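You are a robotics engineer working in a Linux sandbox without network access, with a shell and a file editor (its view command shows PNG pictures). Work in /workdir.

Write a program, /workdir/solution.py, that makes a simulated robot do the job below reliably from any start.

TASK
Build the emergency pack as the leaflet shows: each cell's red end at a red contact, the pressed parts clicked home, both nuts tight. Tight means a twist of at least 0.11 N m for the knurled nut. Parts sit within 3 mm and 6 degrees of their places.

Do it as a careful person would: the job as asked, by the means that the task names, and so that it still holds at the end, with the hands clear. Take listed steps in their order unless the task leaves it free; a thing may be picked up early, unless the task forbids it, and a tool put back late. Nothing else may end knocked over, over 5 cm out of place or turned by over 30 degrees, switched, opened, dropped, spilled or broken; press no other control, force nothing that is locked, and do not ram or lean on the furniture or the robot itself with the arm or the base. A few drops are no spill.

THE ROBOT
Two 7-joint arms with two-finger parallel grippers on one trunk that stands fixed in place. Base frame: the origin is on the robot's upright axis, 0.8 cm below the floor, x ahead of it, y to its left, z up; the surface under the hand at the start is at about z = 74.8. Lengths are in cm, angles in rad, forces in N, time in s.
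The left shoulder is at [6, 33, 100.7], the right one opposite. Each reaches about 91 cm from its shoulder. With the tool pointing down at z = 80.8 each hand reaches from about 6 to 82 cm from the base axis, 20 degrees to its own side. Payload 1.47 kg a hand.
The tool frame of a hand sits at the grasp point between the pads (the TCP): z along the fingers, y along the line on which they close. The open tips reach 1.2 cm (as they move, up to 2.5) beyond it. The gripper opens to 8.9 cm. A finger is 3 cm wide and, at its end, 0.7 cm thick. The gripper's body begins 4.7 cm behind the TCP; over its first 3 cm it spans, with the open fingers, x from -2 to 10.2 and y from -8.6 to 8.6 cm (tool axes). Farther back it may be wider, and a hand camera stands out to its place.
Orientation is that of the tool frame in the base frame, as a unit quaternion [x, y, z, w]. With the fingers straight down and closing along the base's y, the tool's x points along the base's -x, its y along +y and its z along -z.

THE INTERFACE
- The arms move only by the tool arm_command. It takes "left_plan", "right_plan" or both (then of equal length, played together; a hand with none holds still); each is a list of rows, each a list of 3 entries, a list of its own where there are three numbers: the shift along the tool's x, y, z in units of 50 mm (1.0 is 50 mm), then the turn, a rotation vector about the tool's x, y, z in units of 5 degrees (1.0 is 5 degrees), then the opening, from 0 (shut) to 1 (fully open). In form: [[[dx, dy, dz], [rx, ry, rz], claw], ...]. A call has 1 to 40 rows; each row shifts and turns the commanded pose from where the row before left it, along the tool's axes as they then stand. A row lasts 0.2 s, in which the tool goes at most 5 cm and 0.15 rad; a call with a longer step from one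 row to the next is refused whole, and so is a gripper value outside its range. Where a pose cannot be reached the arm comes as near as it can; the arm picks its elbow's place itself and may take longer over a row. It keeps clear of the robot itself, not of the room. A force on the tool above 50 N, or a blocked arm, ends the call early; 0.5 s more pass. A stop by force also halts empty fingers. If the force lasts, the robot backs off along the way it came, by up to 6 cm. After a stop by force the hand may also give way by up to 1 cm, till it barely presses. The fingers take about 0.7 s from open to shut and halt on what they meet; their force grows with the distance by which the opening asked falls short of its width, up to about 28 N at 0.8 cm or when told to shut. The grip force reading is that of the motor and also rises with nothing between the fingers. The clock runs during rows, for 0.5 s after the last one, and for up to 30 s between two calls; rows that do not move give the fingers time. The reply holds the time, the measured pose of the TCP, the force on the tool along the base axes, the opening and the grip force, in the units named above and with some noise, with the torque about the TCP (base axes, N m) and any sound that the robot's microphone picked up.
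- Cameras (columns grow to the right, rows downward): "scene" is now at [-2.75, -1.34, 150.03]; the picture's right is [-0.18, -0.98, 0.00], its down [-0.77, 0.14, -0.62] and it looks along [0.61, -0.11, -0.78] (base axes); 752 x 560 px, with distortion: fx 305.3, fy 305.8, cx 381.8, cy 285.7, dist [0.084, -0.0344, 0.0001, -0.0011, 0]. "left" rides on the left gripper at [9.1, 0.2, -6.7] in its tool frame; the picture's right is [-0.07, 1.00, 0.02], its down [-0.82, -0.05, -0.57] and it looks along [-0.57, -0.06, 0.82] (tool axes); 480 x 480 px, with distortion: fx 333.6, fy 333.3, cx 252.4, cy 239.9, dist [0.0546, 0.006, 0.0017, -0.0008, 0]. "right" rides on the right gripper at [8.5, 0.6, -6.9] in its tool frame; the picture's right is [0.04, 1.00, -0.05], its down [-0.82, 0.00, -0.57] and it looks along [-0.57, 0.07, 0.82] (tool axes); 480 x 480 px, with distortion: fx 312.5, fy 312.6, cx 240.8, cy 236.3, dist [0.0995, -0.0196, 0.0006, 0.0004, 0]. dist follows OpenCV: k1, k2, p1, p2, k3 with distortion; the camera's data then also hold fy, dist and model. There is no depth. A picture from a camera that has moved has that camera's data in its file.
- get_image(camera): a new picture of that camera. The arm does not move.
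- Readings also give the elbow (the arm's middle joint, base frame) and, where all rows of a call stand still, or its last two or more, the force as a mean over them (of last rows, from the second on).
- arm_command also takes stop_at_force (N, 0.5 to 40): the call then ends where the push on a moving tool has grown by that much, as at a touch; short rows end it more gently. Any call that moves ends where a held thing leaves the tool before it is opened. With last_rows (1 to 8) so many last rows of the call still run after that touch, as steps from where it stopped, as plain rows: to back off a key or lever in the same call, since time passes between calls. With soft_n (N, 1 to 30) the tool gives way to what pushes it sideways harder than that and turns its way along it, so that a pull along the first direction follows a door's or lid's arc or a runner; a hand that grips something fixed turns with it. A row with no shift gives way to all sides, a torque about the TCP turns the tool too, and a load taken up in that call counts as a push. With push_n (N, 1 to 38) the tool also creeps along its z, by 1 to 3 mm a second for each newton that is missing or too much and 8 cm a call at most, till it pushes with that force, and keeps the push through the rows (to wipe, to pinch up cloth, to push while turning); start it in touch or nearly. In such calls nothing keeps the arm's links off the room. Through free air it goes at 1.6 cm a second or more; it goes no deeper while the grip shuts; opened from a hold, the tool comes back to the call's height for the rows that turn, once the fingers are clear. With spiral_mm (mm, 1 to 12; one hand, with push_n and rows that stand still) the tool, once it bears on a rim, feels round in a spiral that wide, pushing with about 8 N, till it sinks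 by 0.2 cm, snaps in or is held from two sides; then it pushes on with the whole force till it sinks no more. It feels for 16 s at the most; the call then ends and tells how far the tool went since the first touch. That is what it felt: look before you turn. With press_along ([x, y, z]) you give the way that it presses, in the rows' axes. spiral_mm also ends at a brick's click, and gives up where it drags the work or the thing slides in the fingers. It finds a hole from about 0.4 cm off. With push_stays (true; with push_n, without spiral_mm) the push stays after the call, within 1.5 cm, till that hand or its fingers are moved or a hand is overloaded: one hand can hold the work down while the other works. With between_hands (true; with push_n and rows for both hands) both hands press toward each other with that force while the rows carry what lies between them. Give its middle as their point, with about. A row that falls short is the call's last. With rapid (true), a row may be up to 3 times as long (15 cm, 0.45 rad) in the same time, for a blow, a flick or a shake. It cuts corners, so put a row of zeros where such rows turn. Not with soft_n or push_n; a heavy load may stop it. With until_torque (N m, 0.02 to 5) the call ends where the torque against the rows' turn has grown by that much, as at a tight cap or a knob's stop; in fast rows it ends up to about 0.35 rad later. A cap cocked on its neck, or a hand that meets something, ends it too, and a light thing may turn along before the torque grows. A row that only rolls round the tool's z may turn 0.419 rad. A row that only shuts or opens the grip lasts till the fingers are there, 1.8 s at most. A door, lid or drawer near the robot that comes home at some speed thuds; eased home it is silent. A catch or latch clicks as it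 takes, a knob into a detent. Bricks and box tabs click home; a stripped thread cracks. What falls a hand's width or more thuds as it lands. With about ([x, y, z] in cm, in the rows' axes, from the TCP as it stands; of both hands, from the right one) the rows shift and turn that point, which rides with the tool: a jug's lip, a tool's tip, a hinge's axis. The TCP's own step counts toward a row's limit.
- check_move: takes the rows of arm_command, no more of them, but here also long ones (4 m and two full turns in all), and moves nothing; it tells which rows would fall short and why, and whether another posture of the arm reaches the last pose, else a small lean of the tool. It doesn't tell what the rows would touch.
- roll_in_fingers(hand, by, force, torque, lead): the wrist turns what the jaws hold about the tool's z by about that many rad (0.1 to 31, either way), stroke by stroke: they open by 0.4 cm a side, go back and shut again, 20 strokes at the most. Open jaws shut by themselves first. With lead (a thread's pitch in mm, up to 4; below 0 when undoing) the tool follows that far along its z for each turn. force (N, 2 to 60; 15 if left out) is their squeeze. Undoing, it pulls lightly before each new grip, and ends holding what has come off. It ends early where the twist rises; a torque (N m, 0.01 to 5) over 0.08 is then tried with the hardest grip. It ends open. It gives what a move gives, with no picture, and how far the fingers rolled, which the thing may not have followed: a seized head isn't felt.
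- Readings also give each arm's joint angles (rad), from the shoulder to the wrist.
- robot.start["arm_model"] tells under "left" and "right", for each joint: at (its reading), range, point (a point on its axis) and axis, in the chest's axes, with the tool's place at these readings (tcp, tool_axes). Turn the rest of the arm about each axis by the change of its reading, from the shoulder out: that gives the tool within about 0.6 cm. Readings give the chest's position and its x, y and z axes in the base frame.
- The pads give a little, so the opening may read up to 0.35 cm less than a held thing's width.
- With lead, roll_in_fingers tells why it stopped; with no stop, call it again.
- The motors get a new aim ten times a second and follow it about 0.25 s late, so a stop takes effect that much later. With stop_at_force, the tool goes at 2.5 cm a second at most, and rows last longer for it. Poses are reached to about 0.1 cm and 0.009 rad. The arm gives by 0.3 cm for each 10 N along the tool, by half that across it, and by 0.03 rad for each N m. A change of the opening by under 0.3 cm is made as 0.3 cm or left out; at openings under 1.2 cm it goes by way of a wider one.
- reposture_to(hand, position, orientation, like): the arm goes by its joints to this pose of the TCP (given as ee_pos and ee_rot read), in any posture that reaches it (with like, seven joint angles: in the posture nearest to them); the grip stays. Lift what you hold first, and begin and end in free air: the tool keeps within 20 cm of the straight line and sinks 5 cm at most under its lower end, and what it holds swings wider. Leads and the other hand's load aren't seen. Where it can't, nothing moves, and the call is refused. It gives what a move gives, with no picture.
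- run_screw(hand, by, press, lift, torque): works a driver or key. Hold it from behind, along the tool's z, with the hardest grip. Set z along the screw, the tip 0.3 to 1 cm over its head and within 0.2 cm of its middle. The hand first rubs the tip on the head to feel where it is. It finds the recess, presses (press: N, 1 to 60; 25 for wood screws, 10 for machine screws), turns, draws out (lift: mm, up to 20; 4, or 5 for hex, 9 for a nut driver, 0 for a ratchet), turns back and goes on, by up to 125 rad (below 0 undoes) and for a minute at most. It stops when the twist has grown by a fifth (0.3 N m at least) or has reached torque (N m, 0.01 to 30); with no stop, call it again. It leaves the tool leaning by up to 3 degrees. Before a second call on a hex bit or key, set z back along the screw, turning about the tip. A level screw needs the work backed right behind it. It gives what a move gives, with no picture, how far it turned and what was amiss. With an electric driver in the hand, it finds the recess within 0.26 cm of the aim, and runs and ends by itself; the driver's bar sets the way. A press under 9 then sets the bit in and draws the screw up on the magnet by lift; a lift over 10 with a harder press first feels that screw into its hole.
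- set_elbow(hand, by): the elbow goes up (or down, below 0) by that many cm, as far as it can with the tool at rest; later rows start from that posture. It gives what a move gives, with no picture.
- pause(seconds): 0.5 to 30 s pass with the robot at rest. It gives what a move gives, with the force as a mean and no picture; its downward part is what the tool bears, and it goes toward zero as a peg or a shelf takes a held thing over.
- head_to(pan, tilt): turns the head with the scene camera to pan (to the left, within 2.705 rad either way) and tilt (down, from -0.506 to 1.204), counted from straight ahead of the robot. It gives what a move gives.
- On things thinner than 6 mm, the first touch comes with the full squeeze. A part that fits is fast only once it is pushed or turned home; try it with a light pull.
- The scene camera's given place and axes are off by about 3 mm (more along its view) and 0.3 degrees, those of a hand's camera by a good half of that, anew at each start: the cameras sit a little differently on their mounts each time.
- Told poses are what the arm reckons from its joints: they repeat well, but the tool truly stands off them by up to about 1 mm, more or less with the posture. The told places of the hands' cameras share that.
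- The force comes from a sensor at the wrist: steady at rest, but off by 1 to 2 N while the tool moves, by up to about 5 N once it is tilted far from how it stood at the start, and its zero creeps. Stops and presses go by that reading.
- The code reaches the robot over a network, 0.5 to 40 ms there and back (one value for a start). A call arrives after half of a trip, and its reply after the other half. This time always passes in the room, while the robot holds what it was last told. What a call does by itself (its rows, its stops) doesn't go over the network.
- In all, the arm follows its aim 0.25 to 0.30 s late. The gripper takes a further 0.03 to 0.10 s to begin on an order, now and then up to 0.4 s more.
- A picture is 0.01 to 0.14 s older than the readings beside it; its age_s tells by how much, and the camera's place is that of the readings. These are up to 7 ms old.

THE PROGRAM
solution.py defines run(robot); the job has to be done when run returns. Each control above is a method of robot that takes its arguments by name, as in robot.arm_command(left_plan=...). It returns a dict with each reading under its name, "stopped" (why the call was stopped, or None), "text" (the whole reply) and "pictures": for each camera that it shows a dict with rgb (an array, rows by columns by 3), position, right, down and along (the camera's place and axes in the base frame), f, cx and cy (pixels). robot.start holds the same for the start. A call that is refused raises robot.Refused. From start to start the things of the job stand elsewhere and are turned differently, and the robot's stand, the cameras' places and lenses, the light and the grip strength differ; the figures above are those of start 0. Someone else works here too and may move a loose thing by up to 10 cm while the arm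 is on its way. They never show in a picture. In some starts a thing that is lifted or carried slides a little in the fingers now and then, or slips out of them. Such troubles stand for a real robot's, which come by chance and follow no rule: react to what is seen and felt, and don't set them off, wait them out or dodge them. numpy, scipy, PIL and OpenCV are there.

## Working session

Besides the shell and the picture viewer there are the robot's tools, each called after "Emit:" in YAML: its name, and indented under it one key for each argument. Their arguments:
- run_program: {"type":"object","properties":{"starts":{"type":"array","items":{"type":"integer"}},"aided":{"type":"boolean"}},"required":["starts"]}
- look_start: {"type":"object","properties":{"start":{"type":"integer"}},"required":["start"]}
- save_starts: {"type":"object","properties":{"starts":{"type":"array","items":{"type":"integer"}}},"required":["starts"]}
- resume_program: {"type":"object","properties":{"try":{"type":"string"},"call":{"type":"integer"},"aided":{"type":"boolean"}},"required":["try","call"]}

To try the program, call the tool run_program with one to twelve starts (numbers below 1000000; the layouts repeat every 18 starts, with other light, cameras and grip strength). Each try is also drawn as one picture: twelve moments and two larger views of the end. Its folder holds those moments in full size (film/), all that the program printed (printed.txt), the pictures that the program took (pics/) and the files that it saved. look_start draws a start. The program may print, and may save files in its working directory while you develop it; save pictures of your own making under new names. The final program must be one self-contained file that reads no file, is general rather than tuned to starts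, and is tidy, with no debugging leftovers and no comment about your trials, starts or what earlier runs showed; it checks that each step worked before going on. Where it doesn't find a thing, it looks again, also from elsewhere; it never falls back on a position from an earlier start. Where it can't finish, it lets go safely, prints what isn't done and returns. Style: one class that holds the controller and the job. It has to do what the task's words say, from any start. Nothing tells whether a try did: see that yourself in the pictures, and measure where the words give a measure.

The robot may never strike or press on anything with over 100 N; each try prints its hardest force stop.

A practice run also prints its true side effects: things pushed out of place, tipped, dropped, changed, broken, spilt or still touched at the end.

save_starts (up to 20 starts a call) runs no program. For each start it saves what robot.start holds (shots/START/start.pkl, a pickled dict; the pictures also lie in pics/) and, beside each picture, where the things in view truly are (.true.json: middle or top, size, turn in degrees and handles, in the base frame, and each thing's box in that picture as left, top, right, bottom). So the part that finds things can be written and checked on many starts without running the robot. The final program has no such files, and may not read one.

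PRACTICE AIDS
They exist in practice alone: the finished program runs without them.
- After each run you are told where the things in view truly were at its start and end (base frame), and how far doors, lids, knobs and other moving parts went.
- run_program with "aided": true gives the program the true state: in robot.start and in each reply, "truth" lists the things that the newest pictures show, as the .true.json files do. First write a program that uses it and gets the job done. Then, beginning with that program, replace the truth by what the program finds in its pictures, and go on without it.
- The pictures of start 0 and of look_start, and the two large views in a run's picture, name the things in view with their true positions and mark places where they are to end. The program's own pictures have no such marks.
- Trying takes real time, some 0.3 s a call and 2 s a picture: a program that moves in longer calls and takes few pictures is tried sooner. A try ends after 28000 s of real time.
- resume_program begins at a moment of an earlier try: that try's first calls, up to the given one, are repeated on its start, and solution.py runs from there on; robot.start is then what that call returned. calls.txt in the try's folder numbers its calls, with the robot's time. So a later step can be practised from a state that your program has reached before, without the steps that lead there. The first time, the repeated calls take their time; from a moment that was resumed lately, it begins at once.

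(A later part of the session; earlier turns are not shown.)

```bash
cd /workdir && cat mk.sh && wc -l src/* && cat src/a_head.py
```

```text
#!/bin/bash
cd /workdir; cat src/[a-z]_*.py > solution.py
for h in "$@"; do cat dev/$h.py >> solution.py; done
python3 -c "import ast;ast.parse(open('solution.py').read())" && wc -l solution.py
  328 src/a_head.py
  203 src/b_move.py
  381 src/c_see.py
  194 src/d_plan.py
  372 src/e_job.py
 1478 total
"""Builds the emergency pack in the order of its leaflet.

The hand cameras find each part by matching a model of it to colours and edges. A part is taken from above, felt into
its seat and pressed till it clicks; the nuts are run down to a set twist. A part that lies on its side or out of
straight reach is first stood on a free spot of the table.

Lengths are in cm, forces in N. A pose is a 4 x 4 matrix in the base frame unless it is said otherwise. The frame of a
part lies in the middle of its foot; the x of the chassis points to its green end.
"""
from functools import cache
from itertools import product
from types import SimpleNamespace as Record

import cv2
import numpy as np
from numpy.linalg import inv, norm
from scipy.spatial.transform import Rotation


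# ---------------------------------------------------------------------------------------------------------- geometry

UP = np.array([0.0, 0.0, 1.0])


def frame(position=(0, 0, 0), axes=np.eye(3)):
    pose = np.eye(4)
    pose[:3, :3], pose[:3, 3] = axes, position
    return pose


def rotation(vector):
    return cv2.Rodrigues(np.array(vector, float))[0]


def rotation_vector(axes):
    return Rotation.from_matrix(axes).as_rotvec()


def squared_up(axes):
    """The rotation nearest to axes that were rounded."""
    u, _, v = np.linalg.svd(axes)
    return u @ v


def shift(x=0.0, y=0.0, z=0.0):
    return frame((x, y, z))


def turn(axis, degrees):
    return frame(axes=rotation(np.eye(3)["xyz".index(axis)] * np.radians(degrees)))


def carry(pose, points):
    return np.asarray(points, float) @ pose[:3, :3].T + pose[:3, 3]


def spun(places, yaws):
    """Level poses at these places, turned by these angles (rad)."""
    poses = np.tile(np.eye(4), (len(places), 1, 1))
    poses[:, 0, 0] = poses[:, 1, 1] = np.cos(yaws)
    poses[:, 1, 0], poses[:, 0, 1] = np.sin(yaws), -np.sin(yaws)
    poses[:, :3, 3] = places
    return poses


def angle(a, b):
    """Degrees between two unit vectors."""
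    return np.degrees(np.arccos(np.clip(np.dot(a, b), -1, 1)))


def near(a, b, apart, degrees, point=(0, 0, 0)):
    """Whether two poses agree within a distance, taken at one of their points, and an angle."""
    return (norm(carry(a, point) - carry(b, point)) < apart
            and norm(rotation_vector(a[:3, :3].T @ b[:3, :3])) < np.radians(degrees))


def levelled(pose, pivot, share=1.0):
    """The pose turned about one of its points so that its steepest axis stands upright, or a share of that way."""
    steepest = pose[:3, abs(pose[2, :3]).argmax()]
    across = np.cross(steepest * np.sign(steepest[2]), UP)
    axes = rotation(share * across * np.arcsin(norm(across)) / (norm(across) + 1e-12)) @ pose[:3, :3]
    return frame(carry(pose, pivot), axes) @ frame(-pivot)


def stand(pose, point):
    """The level frame at a point of a pose, turned like its flattest axis."""
    x, y = pose[:2, abs(pose[2, :3]).round(1).argmin()]
    return spun([carry(pose, point)], np.arctan2(y, x))[0]


def above(tool, height):
    """The pose of a tool that has gone up by that much in the plane of its pads."""
    way = UP - tool[:3, 1] * tool[2, 1]
    return frame(way * height / way[2]) @ tool


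def lowest(shape, pose):
    return carry(pose, shape.points)[:, 2].min()


def ramp(value, zero, one):
    return np.clip((value - zero) / (one - zero), 0, 1)


def box(length, width, foot, top, x=0.0, y=0.0):
    """A convex solid, given by the corners of its two end faces."""
    return np.array([[(x + a * length / 2, y + b * width / 2, z) for a, b in ((-1, -1), (1, -1), (1, 1), (-1, 1))]
                     for z in (foot, top)])


def rod(radius, foot, top, x=0.0, y=0.0):
    around = np.linspace(0, 2 * np.pi, 24 if radius > 0.55 else 12, endpoint=False)
    return np.array([[(x + radius * np.cos(a), y + radius * np.sin(a), z) for a in around] for z in (foot, top)])


def wire(solids, spacing):
    """Points along all edges of these solids."""
    ends = [pair for low, high in solids
            for pair in zip([*low, *high, *low], [*np.roll(low, 1, 0), *np.roll(high, 1, 0), *high])]
    return np.concatenate([np.linspace(a, b, int(norm(b - a) / spacing) + 1, endpoint=False) for a, b in ends])


def faces(solid):
    """The outward planes of a solid: its sides, then its two ends."""
    low, high = solid
    end = np.cross(low[1] - low[0], low[2] - low[1])
    normals = np.r_[np.cross(np.roll(low, -1, 0) - low, high - low), [end, end]]
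    points = np.r_[low, [low[0], high[0]]]
    normals *= (np.sign(((points - solid.mean((0, 1))) * normals).sum(1)) / norm(normals, axis=1))[:, None]
    return np.c_[normals, -(normals * points).sum(1)]


def body(solids):
    planes = [faces(solid) for solid in solids]
    return Record(planes=np.concatenate(planes), starts=np.cumsum([0] + [len(p) for p in planes[:-1]]))


def distance(solids, points):
    """How far each point is outside a body, at least."""
    return np.maximum.reduceat(points @ solids.planes[:, :3].T + solids.planes[:, 3], solids.starts, axis=1).min(1)


def hidden(solids, points, eye):
    """Which points a body hides from the eye."""
    here = points @ solids.planes[:, :3].T + solids.planes[:, 3] + 0.005
    there = solids.planes[:, :3] @ eye + solids.planes[:, 3] + 0.005
    crossing = here / (here - there + 1e-12)
    enters = np.maximum.reduceat(np.where(here > 0, np.where(there > 0, 2, crossing), 0), solids.starts, axis=1)
    leaves = np.minimum.reduceat(np.where((here <= 0) & (there > 0), crossing, 1), solids.starts, axis=1)
    return (enters < leaves).any(1)


def model(pieces, spacing=0.2):
    """Samples along the edges of coloured solids, each with the normals of the two faces that meet there."""
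    rows = []
    for colour, solid in pieces:
        (low, high), normals = solid, faces(solid)[:, :3]
        n = len(low)
        margin = np.clip(np.median(np.ptp(solid, axis=(0, 1))) / 5, 0.25, 1.5)
        channel = COLOURS.index(colour) if colour else -1
        for i, j in zip(range(n), np.roll(range(n), -1)):
            for a, b, other in ((low[i], low[j], n), (high[i], high[j], n + 1), (low[j], high[j], j)):
                count = max(1, int(norm(b - a) / spacing))
                rows += [np.r_[a + (b - a) * (k + 0.5) / count, (b - a) / count, normals[i], normals[other],
                               n < 8 or other >= n, channel, margin] for k in range(count)]
    rows = np.random.default_rng(0).permutation(rows)
    channel = rows[:, 13].astype(int)
    return Record(pieces=pieces, body=body([solid for _, solid in pieces]), points=rows[:, :3], steps=rows[:, 3:6],
                  normals=(rows[:, 6:9], rows[:, 9:12]), sharp=rows[:, 12] > 0, channel=channel, margin=rows[:, 14],
                  middle=rows[:, :3].mean(0), length=np.ptp(rows[:, :3], axis=0).max(),
                  few=np.concatenate([np.flatnonzero(channel == c)[:200] for c in range(len(COLOURS))]))


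# ---------------------------------------------------------------------------------------------------------- the pack

HUES = {"red": (3.5, 11), "orange": (22.5, 11), "yellow": (48, 9), "green": (130, 17), "blue": (224, 13),
        "purple": (263, 13)}                    # middle and usual spread, degrees
COLOURS = [*HUES, "white", "black"]
KINDRED = {"red": ("red", "orange"), "orange": ("red", "orange", "yellow"), "yellow": ("orange", "yellow"),
           "green": ("green",), "blue": ("blue", "purple"), "purple": ("blue", "purple"), "white": ("white",),
           "black": ("white", "black"), None: ("white", "black")}    # what each colour may be taken for
UNKNOWN = -1                                    # in a colour map: the pixel tells nothing
TABLE_RGB = np.array([110.0, 140.0, 120.0], np.float32)
FOUND, SURE, CLEAR = 0.4, 0.58, 0.8             # the scores that a match needs from afar, close by, and to end a search
FIRM_PUSH = 40                                  # the most that a part gets to make it click
JIG_HEIGHT = 0.6
UPRIGHT, ON_SIDE, ON_END, ON_HEAD = np.eye(4), turn("y", 90), turn("x", 90), turn("x", 180)


def looks(pieces, spacing=0.2, repeats=360, marks=(), rests=(UPRIGHT,), plain=None):
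    """What a kind of thing looks like.

    pieces: its coloured solids, the main one first. repeats: the turn after which it looks the same, 0 if round.
    marks: spots on its faces as (middle, normal, radius, how much paler as a log ratio). rests: the ways it can lie.
    plain: a point at which the main colour shows, if the middle of the main solid will not do.
    """
    return Record(model=model(pieces, spacing), repeats=repeats, marks=marks, rests=rests,
                  plain=pieces[0][1].mean((0, 1)) if plain is None else np.array(plain))


def part(pieces, hold, size, tip, lead, seated=0.42, push=FIRM_PUSH, **appearance):
    """The looks of a kind of part and how it is handled.

    hold, size: the middle and the size of what the fingers take. tip: the height of the finger tips over its foot.
    lead: how high over its seat it is still free. seated: how high over it, at most, once it has found its way in.
    """
    return Record(**vars(looks(pieces, **appearance)), hold=np.array(hold, float), size=np.array(size), tip=tip,
                  lead=lead, seated=seated, push=push)


def terminal(colour, length, poles):
    screws, sockets = [((0, y, 1.5), UP, 0.29, 0.25) for y in poles], [((0, y, 0), -UP, 0.17, -0.3) for y in poles]
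    windows = [((0.65 * side, y, 0.95), (side, 0, 0), 0.23, -0.4) for y in poles for side in (-1, 1)]
    return part([(colour, box(1.28, length - 0.02, 0, 1.47))], (0, 0, 0.75), (1.3, length, 1.5), tip=0.6, lead=1.2,
                repeats=180, marks=screws + sockets + windows, rests=(UPRIGHT, ON_SIDE, ON_END, ON_HEAD))


def lying(solid):
    return solid[..., [2, 0, 1]]


CHASSIS = [("white", box(35.7, 7.85, -0.6, 0)), (None, box(32.2, 4.6, 0, 0.5)),
           ("orange", box(1.3, 2.7, 0.5, 0.8, -12.8)), ("green", box(1.3, 1.9, 0.5, 0.8, 12.8)),
           *[("black", box(2.5, 1.2, 0, 0.4, x, y)) for x in (-9.75, 9.75) for y in (-2.9, 2.9)],
           *[("black", box(1.2, 3, 0, 0.4, x)) for x in (-16.7, 16.7)],
           *[(None, rod(*stud, x)) for stud in ((0.5, 0.5, 2.6), (0.24, 2.6, 4)) for x in (-14.9, 14.9)],
           *[(None, box(0.8, 3.4, 0.5, 0.8, x)) for x in (-9.8, -5)],
           *[(None, box(0.2, 1.4, 0.5, 2.4, x)) for x in (-3.8, 3.4)],
           *[(None, box(0.6, 0.3, 0.5, 1.8, x, y)) for x in (-2.8, 2, 4.4, 9.2) for y in (-1.08, 1.08)],
           *[(None, box(0.6, 1.86, 0.5, 0.8, x)) for x in (-2.8, 2, 4.4, 9.2)],
           *[("red", box(0.2, 1.4, 0.5, 2.4, x)) for x in (3, 10.2)]]

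KINDS = {
    "chassis": looks(CHASSIS, 0.3),
    "leaflet": looks([("white", np.array([[(x, 0, 0), (x, 15, 26), (x, 15, 25), (x, 0.5, 0)] for x in (-21, 21)]))],
                     1, plain=(0, 1.5, 2.6)),
    "tray": looks([("black", box(9, 8, 0, 0.4))], 0.4, repeats=180),
    "hood": part([("white", box(23.2, 4.57, 0, 3)), (None, rod(0.23, 3, 3.7))], (0, 0, 1.5), (23.2, 4.6, 3), tip=1.3,
                 repeats=180, lead=2.8, seated=0.45, rests=(UPRIGHT, ON_END, turn("x", 162)),
                 marks=[((0, 0, 3.3), UP, 0.3, -0.25), *[((0, 0, 3.4), (0, y, 0), 0.25, -0.4) for y in (-1, 1)]]),
    "cover": part([("blue", box(4.35, 4.54, 0, 2.38)), (None, box(4, 4.2, -0.01, 0))], (0, 0, 1.2), (4.4, 4.6, 2.4),
                  tip=0.9, repeats=360, lead=3.4, push=6,
                  marks=[((1, 0, 2.4), UP, 0.33, -1.0), ((2.2, 0, 1.1), (1, 0, 0), 0.5, -0.4)],
                  rests=(UPRIGHT, ON_SIDE, inv(ON_SIDE), ON_END, inv(ON_END), ON_HEAD)),
    "board": part([("blue", box(5.8, 3.4, 0, 0.16)), ("yellow", box(1.87, 2.17, 0.16, 1.62, -0.75, 0.2)),
                   (None, rod(0.3, 0.16, 0.88, -2.4, 1))], (-0.3, 0.2, 1), (1.95, 2.2, 1.3), tip=0.5, repeats=360,
                  lead=1.3, seated=0.48, rests=(UPRIGHT, ON_END, inv(ON_END), ON_HEAD), plain=(1.7, -0.4, 0.1)),
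    "cell": part([("purple", lying(rod(0.9, -3.25, 1.9, 0, 0.9))), ("red", lying(rod(0.9, 1.9, 3.1, 0, 0.9)))],
                 (0, 0, 0.9), (6.5, 1.8, 1.8), tip=0.3, repeats=360, lead=2, seated=1.2),
    "mains terminal": terminal("orange", 2.7, (-0.8, 0, 0.8)),
    "lamp terminal": terminal("green", 1.9, (-0.4, 0.4)),
    "fuse": part([("red", box(0.97, 1.98, 0, 1.47))], (0.04, 0, 0.75), (1, 2, 1.5), tip=0.95, repeats=180, lead=1.9,
                 marks=[mark for y in (-0.46, 0.46)
                        for mark in (((0, y, 1.5), UP, 0.3, 0.25), ((0, y, 0), -UP, 0.17, -0.2))],
                 rests=(UPRIGHT, ON_SIDE, ON_END, ON_HEAD)),
    "button": part([("yellow", rod(0.78, 0, 1.17))], (0, 0, 0.6), (1.6, 1.6, 1.2), tip=0.3, repeats=0, lead=1.3,
                   marks=[((0, 0, 0), -UP, 0.25, -0.3)], rests=(UPRIGHT, ON_SIDE, ON_HEAD)),
    "nut": part([("black", rod(1.13, 1, 2.17)), (None, rod(0.63, 0, 1))], (0, 0, 1.6), (2.2, 2.2, 1.2), tip=0.95,
                repeats=0, lead=1.7, seated=0.75, push=0,
                marks=[((0, 0, 2.2), UP, 0.26, -0.25), ((0, 0, 0), -UP, 0.26, -0.25)],
                rests=(UPRIGHT, ON_SIDE, turn("y", 68), ON_HEAD)),
}
SEARCH_ORDER = ["hood", "cover", "board", "cell", "mains terminal", "fuse", "button", "lamp terminal", "nut"]

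# The leaflet's steps: each part with its seat in the frame of the chassis.
STEPS = [("board", shift(-7.4, 0, 0.8)), ("fuse", shift(-5.6, 0.4, 0.96)),
         ("cell", shift(-0.42, 0, 0.92)), ("cell", shift(6.78, 0, 0.92)),
         ("mains terminal", shift(-12.8, 0, 0.8)), ("lamp terminal", shift(12.8, 0, 0.8)),
         ("hood", shift(0, 0, 0.5)), ("button", shift(0, 0, 3.5)),
         ("cover", shift(-13.9, 0, 0.5) @ turn("z", 180)), ("cover", shift(13.9, 0, 0.5)),
         ("nut", shift(-14.9, 0, 2.9)), ("nut", shift(14.9, 0, 2.9))]
NUT_TWIST = 0.17                                # N m
NUT_PITCH, NUT_THREAD = 0.8, 4.8                # mm
BENCH = ((-60, 60), (-36, 44))                  # the table round the jig; a wall stands at its right end
WALLS = [box(20, 200, -9, 99, 69), box(200, 20, -9, 99, 0, 54), box(40, 200, -9, 22, -84)]    # the last: the next table
LEAFLET_FOOT = box(42.4, 22, 0, 0.5, 0, 11.5)
LEAFLET_ROOM = np.array([[(x, -1.2, -1), (x, 15.2, 27.5), (x, 17, 27.5), (x, 21, -1)] for x in (-21.4, 21.4)])
ROUGH_TABLE_HEIGHT = 74.4                       # where the search for the jig begins

# --------------------------------------------------------------------------------------------------------- the robot

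HANDS = ("left", "right")
OTHER = {"left": "right", "right": "left"}
FULL_OPENING = 8.9
DOWN = turn("y", 180)
WRIST, WRIST_OFFSET, ARM_LENGTH = shift(z=-24.7), 7.6, 65.2
LINK_RADII = (10, 7, 7, 6, 5)                   # from the elbow to the hand
HOVER = 5                                       # how high over a grip the hand stops to look
GAPES = (1.8, 0.8)                              # how much wider than a part the fingers come down
LEANS = (0, 10, -10, 22, -22, 34, -34, 45, -45, 54, -54, 62, -62)    # degrees
TIPPING = 0.8                                   # the share of a quarter turn after which a part falls the rest
AROUND = ((-3, 0), (0, 4), (0, -4), (4, 0))     # where else a second view of a part may be taken from
PROBES = sorted(((0.11 * (i + j / 2), 0.095 * j) for i, j in product(range(-3, 4), repeat=2)), key=norm)[:31]
TUCKED = (-0.1, 0, 2.25, 0, 1)                  # joints 2 to 6 with the hand drawn in and high
PARKED = {"left": shift(30, 35, 132) @ turn("z", 120) @ DOWN, "right": shift(30, -31, 132) @ turn("z", -120) @ DOWN}
MEETINGS = [shift(45, 0, height) @ turn("y", pitch) @ turn("x", roll)    # where a thing may pass from hand to hand
            for height, pitch, roll in product((96, 108), range(0, 360, 45), range(0, 360, 15))]
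WITHDRAWN = shift(z=-9)
SURVEY_LINES = (("right", -30), ("left", 38), ("left", 3))
PALM = [box(6.2, 9, -12, -4.3), box(10.8, 9, -14, -7.4), box(9, 6, -11, -4.3, 6.5)]    # body, its back, the camera


def tip_depth(opening):
    """How far the finger tips reach beyond the TCP."""
    return np.sqrt(5.5 ** 2 - ((opening - 1.9) / 2) ** 2) - 3


def fingers(opening):
    """Pads, ribs and knuckles in the frame of the tool."""
    tip = tip_depth(opening)
    layers = ((3.1, 0.75, 4, 0), (1.9, 1.5, 4, 0.6), (3.2, 2.6, 5, 3), (3.2, 6.1 - 0.18 * opening, 9, 5))
    return [box(width, thickness, tip - back, tip - front, 0, side * (opening + thickness) / 2)
            for side in (-1, 1) for width, thickness, back, front in layers]


def top_grip(kind, yaw):
    """The pose of the tool in the frame of a part that it holds from above."""
    return shift(*kind.hold[:2], kind.tip + tip_depth(kind.size[1])) @ turn("z", yaw) @ DOWN


@cache
def hand_points(opening):
    return np.r_[wire(fingers(opening), 0.5), wire(PALM, 1.5)]


class PackBuilder:
    """Sees, plans and moves; a step that goes wrong raises RuntimeError and is taken up anew."""
```

```bash
cd /workdir && cat src/e_job.py
```

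```text
    # ----------------------------------------------------------------------------------------------------- the bench

    def overview(self):
        """Views of the whole bench from high up; from other places each time."""
        views, self.overviews = [], self.overviews + 1
        for hand, y in SURVEY_LINES:
            aside = frame(self.random.uniform((-4, -2, -3), (1, 7, 0)) * (self.overviews > 1))
            for x, lean in ((62, 0), (66, 35)):
                self.travel(hand, aside @ shift(x, y, 108) @ turn("y", -lean) @ turn("z", 180) @ DOWN)
                if self.arms[hand].claw < 1:
                    self.set_fingers(hand, FULL_OPENING)
                views.append(self.look(hand))
        return views

    def learn_bench(self):
        """Sets up the cameras and finds the jig, the leaflet, the tray and the parts."""
        starts = {hand: self.make_view(hand, self.robot.start["pictures"][hand]) for hand in HANDS}
        for hand in reversed(HANDS):
            self.swing(hand, np.r_[self.posture(hand, PARKED[hand])[:6], self.joints(hand)[6]])
        for _ in range(3):
            views = self.overview()
            for hand in HANDS:
                self.calibrate(hand, [view for view in views[1::2] if view.hand == hand] + [starts[hand]])
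                self.arms[hand].gains = None
            views = [self.make_view(view.hand, view.picture) for view in views]
            chassis = self.find("chassis", views, (np.eye(4), ((40, 85), (-35, 35))), ROUGH_TABLE_HEIGHT, doubt=1)
            if chassis.score < FOUND:
                continue
            self.chassis, self.table = chassis.pose, chassis.pose[2, 3] - JIG_HEIGHT
            plain = self.without(views, self.chassis, CHASSIS)
            leaflet, tray = (self.find(name, plain, (self.chassis, BENCH), self.table) for name in ("leaflet", "tray"))
            if leaflet.score > FOUND:
                self.leaflet, self.tray = leaflet, tray if tray.score > FOUND else None
                self.align_hands()
                return self.find_parts(views)
        raise RuntimeError("the jig and the leaflet were not found")

    def align_hands(self):
        """Takes the table's height, and how far the hands disagree about places, from close views of the jig."""
        places = {}
        for hand, x, side in (("left", -6, 0), ("right", 6, 180)):
            hover = self.chassis @ shift(x, 0, 10) @ turn("z", side) @ DOWN
            outward = self.outward(hand, hover)
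            self.sight_pack(hand, frame(outward * min(68 / norm(outward) - 1, 0)) @ hover, doubt=0.3)
            places[hand] = self.chassis[:3, 3].copy()
        self.chassis[:3, 3] = sum(places.values()) / 2
        self.table = self.chassis[2, 3] - JIG_HEIGHT
        for hand, arm in self.arms.items():
            self.offsets[hand] = self.chassis[:3, 3] - places[hand]
            arm.aim = frame(self.offsets[hand]) @ arm.aim

    def blank(self, views, things):
        """The views without the pack, the leaflet and these things."""
        views = self.without(views, self.chassis, self.pack_pieces())
        views = self.without(views, self.leaflet.pose, [("white", LEAFLET_FOOT)])
        views = [self.past(view, "leaflet", self.leaflet.pose) for view in views]
        for thing in filter(None, things):
            views = self.without(views, thing.pose, KINDS[thing.name].model.pieces)
        return views

    def find_parts(self, views):
        """Finds the parts that are still to be mounted, passing over doubtful matches that have led to nothing."""
        misleading = [thing for thing in self.tried if thing.score < SURE]
        views, self.loose = self.blank(views, [self.tray, *misleading]), []
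        for name in sorted((name for name, _ in STEPS[len(self.mounted):]), key=SEARCH_ORDER.index):
            thing = self.find_part(name, views, (self.chassis, BENCH), SURE)
            if thing.score > FOUND:
                self.loose.append(thing)
                views = self.without(views, thing.pose, KINDS[name].model.pieces)

    def two_views(self, hand, hover, offsets):
        """Looks from beside a pose, at the first of these offsets that has room, then from the pose itself."""
        views, room, posture = [], self.free_air(hand), self.posture(hand, hover)
        for ahead, aside in offsets:
            pose = frame(ahead * np.cross(UP, hover[:3, 1]) + aside * hover[:3, 1] + UP) @ hover
            other = self.posture(hand, pose, posture)
            if other is not None and room(other) > 1 and (posture is None or abs(other - posture).max() < 1):
                self.travel(hand, pose)
                views.append(self.look(hand))
                break
        self.travel(hand, hover)
        return [*views, self.look(hand)]

    def sight_pack(self, hand, hover, doubt=0.003):
        """Hovers over the chassis and finds it anew, as this hand has it before it; returns the view from there."""
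        load = self.arms[hand].load
        aside = 6 + (KINDS[load.thing.name].size[0] / 6 if load else 0)
        aside = np.copysign(aside, carry(inv(hover), self.arms[hand].aim[:3, 3])[1])
        views = self.two_views(hand, hover, ((0, aside), (0, -aside)))
        whole_view = views[-1]
        if load:
            views = [self.past(view, load.thing.name, view.tool @ inv(load.grip)) for view in views]
        resting = shift(z=self.table + JIG_HEIGHT - self.chassis[2, 3]) @ self.chassis
        pack = model(self.pack_pieces(), 0.3)
        pose, support = self.refine_widely(pack, resting, views, (0.3, 0.3, doubt, 0.01, 0.01, 0.5))
        if support < 0.3:
            raise RuntimeError("the chassis is not seen where it was")
        self.chassis = levelled(pose, np.zeros(3))
        return whole_view

    def inspect(self, plan):
        """Hovers over a planned grip and takes the thing's pose from close by; of many looks, the best one counts."""
        thing, kind, hover = plan.thing, KINDS[plan.thing.name], above(plan.source @ plan.grip, HOVER)
        self.set_fingers(plan.hand, plan.width + plan.gape)
        views = self.two_views(plan.hand, hover, ((max(kind.size[0] / 2 - 6.2, -5), 0), *AROUND))
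        views = self.blank(views, [other for other in self.loose if other is not thing])
        place = frame(carry(thing.pose, kind.hold))
        seen = self.find_part(thing.name, views, (place, [(-3, 3)] * 2), CLEAR, belief=thing)
        if seen.score < CLEAR:
            further = self.find_part(thing.name, views, (place, [(-12, 12)] * 2), CLEAR, belief=thing)
            if seen.score < SURE or further.score > seen.score + 0.1:
                seen = further
        if seen.score < SURE:
            self.forget(thing)
            raise RuntimeError("it is not where it was seen")
        moved = norm(carry(seen.pose - thing.pose, kind.model.middle)) > 0.7
        if moved or thing.close_looks < 2 or seen.merit > thing.merit:
            thing.pose, thing.score, thing.merit = seen.pose, seen.score, seen.merit
        thing.close_looks += 1

    # ------------------------------------------------------------------------------------------------------ handling

    def take(self, plan):
        """Comes down round a thing and shuts the fingers on it."""
        hand, arm, tool = plan.hand, self.arms[plan.hand], plan.source @ plan.grip
        arm.claw, plan.thing.close_looks = min((plan.width + plan.gape) / FULL_OPENING, 1.0), 0
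        self.glide(hand, above(tool, HOVER - 1))
        if self.feel(hand, tool, step=0.25, force=4):
            if arm.aim[2, 3] > tool[2, 3] + 0.3:
                raise RuntimeError("the fingers met something on their way down")
            self.rise(hand, 0.1)
        self.set_fingers(hand, 0)
        least = KINDS[plan.thing.name].size.min() if plan.seat is None else plan.width
        if not least - 0.35 < self.opening(hand) < plan.width + 0.25:
            self.set_fingers(hand, max(self.opening(hand), plan.width) + 1)
            raise RuntimeError("the fingers did not close on it")
        x, _, z = carry(inv(tool), self.pose(hand)[:3, 3])
        plan.grip, arm.load = plan.grip @ shift(x, 0, z), plan

    def rise(self, hand, height=HOVER):
        self.glide(hand, above(self.arms[hand].aim, height), step=1.0)

    def let_go(self, plan, gape):
        self.arms[plan.hand].load = None
        self.set_fingers(plan.hand, max(self.opening(plan.hand), plan.width) + gape)
        self.rise(plan.hand)

    def set_down(self, plan, goal, result):
        """Lowers the held thing toward a pose till it touches, and leaves it there."""
        tool = goal @ plan.grip
        self.travel(plan.hand, above(tool, HOVER))
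        if not self.feel(plan.hand, above(tool, 0.8), step=0.3, force=4):
            self.feel(plan.hand, above(tool, -0.8))
        plan.thing.pose = result
        self.let_go(plan, GAPES[0])

    def hand_over(self, plan, relay):
        """Passes the held thing to the other hand."""
        tool = relay.meeting @ relay.grip
        self.set_fingers(relay.hand, relay.width + GAPES[0])
        self.travel(plan.hand, relay.meeting @ plan.grip)
        self.swing(relay.hand, self.posture(relay.hand, tool @ WITHDRAWN))
        self.glide(relay.hand, tool, step=0.7)
        self.set_fingers(relay.hand, 0)
        keeper, leaver = (relay, plan) if abs(self.opening(relay.hand) - relay.width) < 0.4 else (plan, relay)
        self.arms[keeper.hand].load, self.arms[leaver.hand].load = keeper, None
        self.set_fingers(leaver.hand, leaver.width + GAPES[0])
        self.glide(leaver.hand, self.arms[leaver.hand].aim @ WITHDRAWN, step=0.7)
        self.swing(leaver.hand, self.posture(leaver.hand, PARKED[leaver.hand]))
        if keeper is plan:
            raise RuntimeError("the other hand did not get hold of it")

    def put_aside(self, plan, seat):
        """Carries the thing just gripped to a free spot."""
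        self.rise(plan.hand)
        if self.needs_relay(plan.thing):
            plan.source = plan.goal    # where it is left if the hands fail to pass it on
            relay = self.plan_relay(plan, seat)
            self.hand_over(plan, relay)
            plan = relay
        self.set_down(plan, plan.goal, plan.result)

    def in_hand(self, plan, view, expected):
        """The pose of the held thing in the frame of the tool, or None if it is not near the expected one."""
        kind = KINDS[plan.thing.name]
        x, _, z = carry(expected, kind.hold) - self.arms[plan.hand].camera_mount[:3, 3]
        along_sight = view.tool @ turn("y", np.degrees(np.arctan2(x, z)))
        pose, support = self.refine(kind.model, view.tool @ expected, [view], (0.3, 0.03, 0.005, 0.3, 2, 0.3),
                                    axes=along_sight[:3, :3], reaches=(8, 6, 4, 3, 2, 2))
        return inv(view.tool) @ pose if support > 0.3 else None

    def mount(self, plan):
        """Carries the part just gripped to its seat and makes it fast there."""
        hand, kind = plan.hand, KINDS[plan.thing.name]
        taken = self.in_hand(plan, self.look(hand), inv(plan.grip))
        if taken is None or not near(taken, inv(plan.grip), 0.3, 7, kind.hold):
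            self.let_go(plan, plan.gape)
            raise RuntimeError("it does not lie in the fingers as planned")
        self.rise(hand)
        view = self.sight_pack(hand, shift(z=max(kind.lead + 1.5, 3.8)) @ self.chassis @ plan.seat @ plan.grip)
        held = self.in_hand(plan, view, taken)
        if held is None or norm(carry(held - taken, kind.model.points), axis=1).mean() > 0.11:
            raise RuntimeError("it slid in the fingers")
        clicks = self.clicks
        self.insert(plan)
        tight = plan.thing.name == "nut" and self.tighten(hand)
        if kind.push and self.clicks == clicks:
            self.press(hand, self.chassis @ plan.seat @ plan.grip, kind.push)
        plan.thing.pose = self.chassis @ plan.seat
        self.let_go(plan, 1)
        if kind.push == FIRM_PUSH and self.clicks == clicks:
            self.press_with_tips(plan)
            if self.clicks == clicks:
                raise RuntimeError("it did not click home")
        if plan.thing.name == "nut" and not tight:
            raise RuntimeError("it did not come tight")
        if not self.seen_seated(plan):
            if not tight and self.clicks == clicks:
                raise RuntimeError("it is not seen in its seat")
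            print(f"{plan.thing.name}: it is fast, but not clearly seen in its seat")

    def insert(self, plan):
        """Lowers the held part into its seat; if it is caught, it is tried round the spot where it went deepest."""
        hand, arm, kind = plan.hand, self.arms[plan.hand], KINDS[plan.thing.name]
        spots, best_spot, least_height = list(PROBES), (0, 0), np.inf
        while spots:
            spot = spots.pop(norm(np.subtract(spots, best_spot) * (1, 1.2), axis=1).argmin())
            home = self.chassis @ plan.seat @ shift(*spot) @ plan.grip
            self.glide(hand, shift(z=kind.lead) @ home, step=0.7, still=1)
            arm.aim = frame((self.pose(hand) - arm.aim)[:3, 3] * (0.4, 0.4, 0)) @ arm.aim    # touches make it drift
            if not self.feel(hand, shift(z=-0.5) @ home):
                break
            height = self.pose(hand)[2, 3] - home[2, 3]
            if height < kind.seated:
                return
            if height < least_height - 0.06:
                best_spot, least_height = spot, height
            self.rise(hand, 0.4)
        raise RuntimeError("it does not find its way into its seat")

    def press(self, hand, home, most):
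        """Pushes down by small steps, giving way to the sides, till a click or that force; then takes the load off."""
        arm, clicks, outward = self.arms[hand], self.clicks, self.outward(hand, home)
        touch, downward = arm.aim, -UP - 0.35 * outward / norm(outward)    # under load the arm bends outward
        for _ in range(30):
            force = self.force(hand)
            if force[2] > (10 if self.clicks > clicks else most) or self.pose(hand)[2, 3] < home[2, 3] - 0.35:
                break
            step = 0.2 if force[2] < most - 5 else 0.1
            self.glide(hand, frame(step * downward + 0.02 * force * [1, 1, 0]) @ arm.aim, still=2)
        self.glide(hand, shift(z=self.pose(hand)[2, 3] - touch[2, 3]) @ touch, step=0.4)

    def press_with_tips(self, plan):
        """Presses a part home from above, where the grip was too weak for it."""
        hand, kind = plan.hand, KINDS[plan.thing.name]
        opening = 2 if plan.thing.name == "hood" else 0
        top = self.chassis @ plan.seat @ frame(kind.hold + UP * (kind.size[2] / 2 + tip_depth(opening)))
        homes = [top @ turn("z", yaw) @ DOWN for yaw in (-90, 90, 0, 180)]
        obstacles = self.obstacles(plan.thing, pack=False)
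        home = next((home for home in homes if self.stance(hand, home, opening, 0, obstacles) is not None), None)
        if home is None:
            raise RuntimeError("there is no room to press it home")
        self.set_fingers(hand, opening)
        self.travel(hand, shift(z=HOVER) @ home)
        if not self.feel(hand, shift(z=kind.seated + 0.3) @ home, step=0.3, force=4):
            self.feel(hand, shift(z=-0.4) @ home)
            self.press(hand, home, kind.push)
        self.rise(hand)

    def tighten(self, hand):
        """Runs the held nut down its stud till the twist is there; undoes it again if it jams on the way."""
        self.arms[hand].load, rolled = None, 0
        for _ in range(6):
            stopped = self.order(hand, None, self.robot.roll_in_fingers, hand=hand, by=25, force=30, torque=NUT_TWIST,
                                 lead=NUT_PITCH)
            rolled += self.readings["fingers rolled"]
            if stopped and "torque asked for" in stopped:
                if rolled / (2 * np.pi) * NUT_PITCH > 0.75 * NUT_THREAD:
                    return True
                self.order(hand, None, self.robot.roll_in_fingers, hand=hand, by=-rolled - 2, force=40, lead=-NUT_PITCH)
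                break
        return False

    def seen_seated(self, plan, least_support=0.3):
        shape, view, seat = KINDS[plan.thing.name].model, self.look(plan.hand), self.chassis @ plan.seat
        pose, support = self.refine_widely(shape, seat, [view], (0.3, 0.3, 0.03, 0.1, 0.1, 4))
        return support > least_support and near(pose, seat, 0.3, 6)

    # ------------------------------------------------------------------------------------------------------- the job

    def choose(self, name):
        """The loose part for a step; of two alike, one that fell on the pack, else the left one, as the seats go."""
        if len(self.loose) + len(self.mounted) < len(STEPS):
            self.find_parts(self.overview())
        pack = body([carry(self.chassis, solid) for _, solid in self.pack_pieces()])
        return max((thing for thing in self.loose if thing.name == name), default=None,
                   key=lambda thing: (distance(pack, thing.pose[None, :3, 3])[0] < 1, thing.pose[1, 3]))

    def search_seat(self, name, seat):
        """Looks for a lost part in its seat, where the pack may hide its colour, and mounts it from there."""
        plan = self.plan_mounting(Record(name=name, pose=self.chassis @ seat @ shift(z=0.1)), seat)
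        if plan:
            self.set_fingers(plan.hand, plan.width + plan.gape)
            self.travel(plan.hand, above(plan.source @ plan.grip, HOVER))
        if not plan or not self.seen_seated(plan, 0.65):
            raise RuntimeError("it is not to be seen on the bench")
        self.take(plan)
        self.mount(plan)

    def bring_home(self, thing, seat):
        """Looks at a thing and moves it, as often as it takes to have it in its seat."""
        plan = self.plan(thing, seat)
        try:
            for _ in range(10):
                self.inspect(plan)
                plan = self.plan(thing, seat)
                if near(self.arms[plan.hand].aim, above(plan.source @ plan.grip, HOVER), 1.6, 16):
                    self.take(plan)
                    if plan.seat is not None:
                        return self.mount(plan)
                    self.put_aside(plan, seat)
                    plan = self.plan(thing, seat)
            raise RuntimeError("it does not come to lie so that it can be mounted")
        except RuntimeError:
            self.failed.append(plan)
            raise

    def free_hands(self):
        """Lifts the hands off the work and puts back what they hold."""
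        for hand, arm in self.arms.items():
            if arm.aim[2, 3] < self.table + 10:
                self.rise(hand, min(HOVER, self.table + 11 - arm.aim[2, 3]))
            if arm.load:
                self.set_down(arm.load, arm.load.source, arm.load.source)

    def do_step(self, name, seat):
        for _ in range(12):
            try:
                self.free_hands()
                if thing := self.choose(name):
                    self.tried.append(thing)
                    self.bring_home(thing, seat)
                else:
                    self.tried = []
                    self.search_seat(name, seat)
            except (RuntimeError, self.robot.Refused) as trouble:
                print(f"{name}: {trouble}")
            else:
                self.forget(thing)
                self.mounted.append((name, seat))
                self.tried, self.failed = [], []
                return
        raise RuntimeError(f"the {name} could not be mounted")

    def build(self):
        try:
            self.learn_bench()
            for name, seat in STEPS:
                self.do_step(name, seat)
            print("The pack is built.")
        except (RuntimeError, self.robot.Refused) as trouble:
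            print(f"Stopped: {trouble}. Not done: {', '.join(name for name, _ in STEPS[len(self.mounted):])}.")
        try:
            self.free_hands()
            for hand in sorted(HANDS, key=lambda hand: self.arms[hand].aim[2, 3]):
                self.travel(hand, PARKED[hand])
        except (RuntimeError, self.robot.Refused) as trouble:
            print(f"The hands could not be drawn back: {trouble}.")


def run(robot):
    PackBuilder(robot).build()
```

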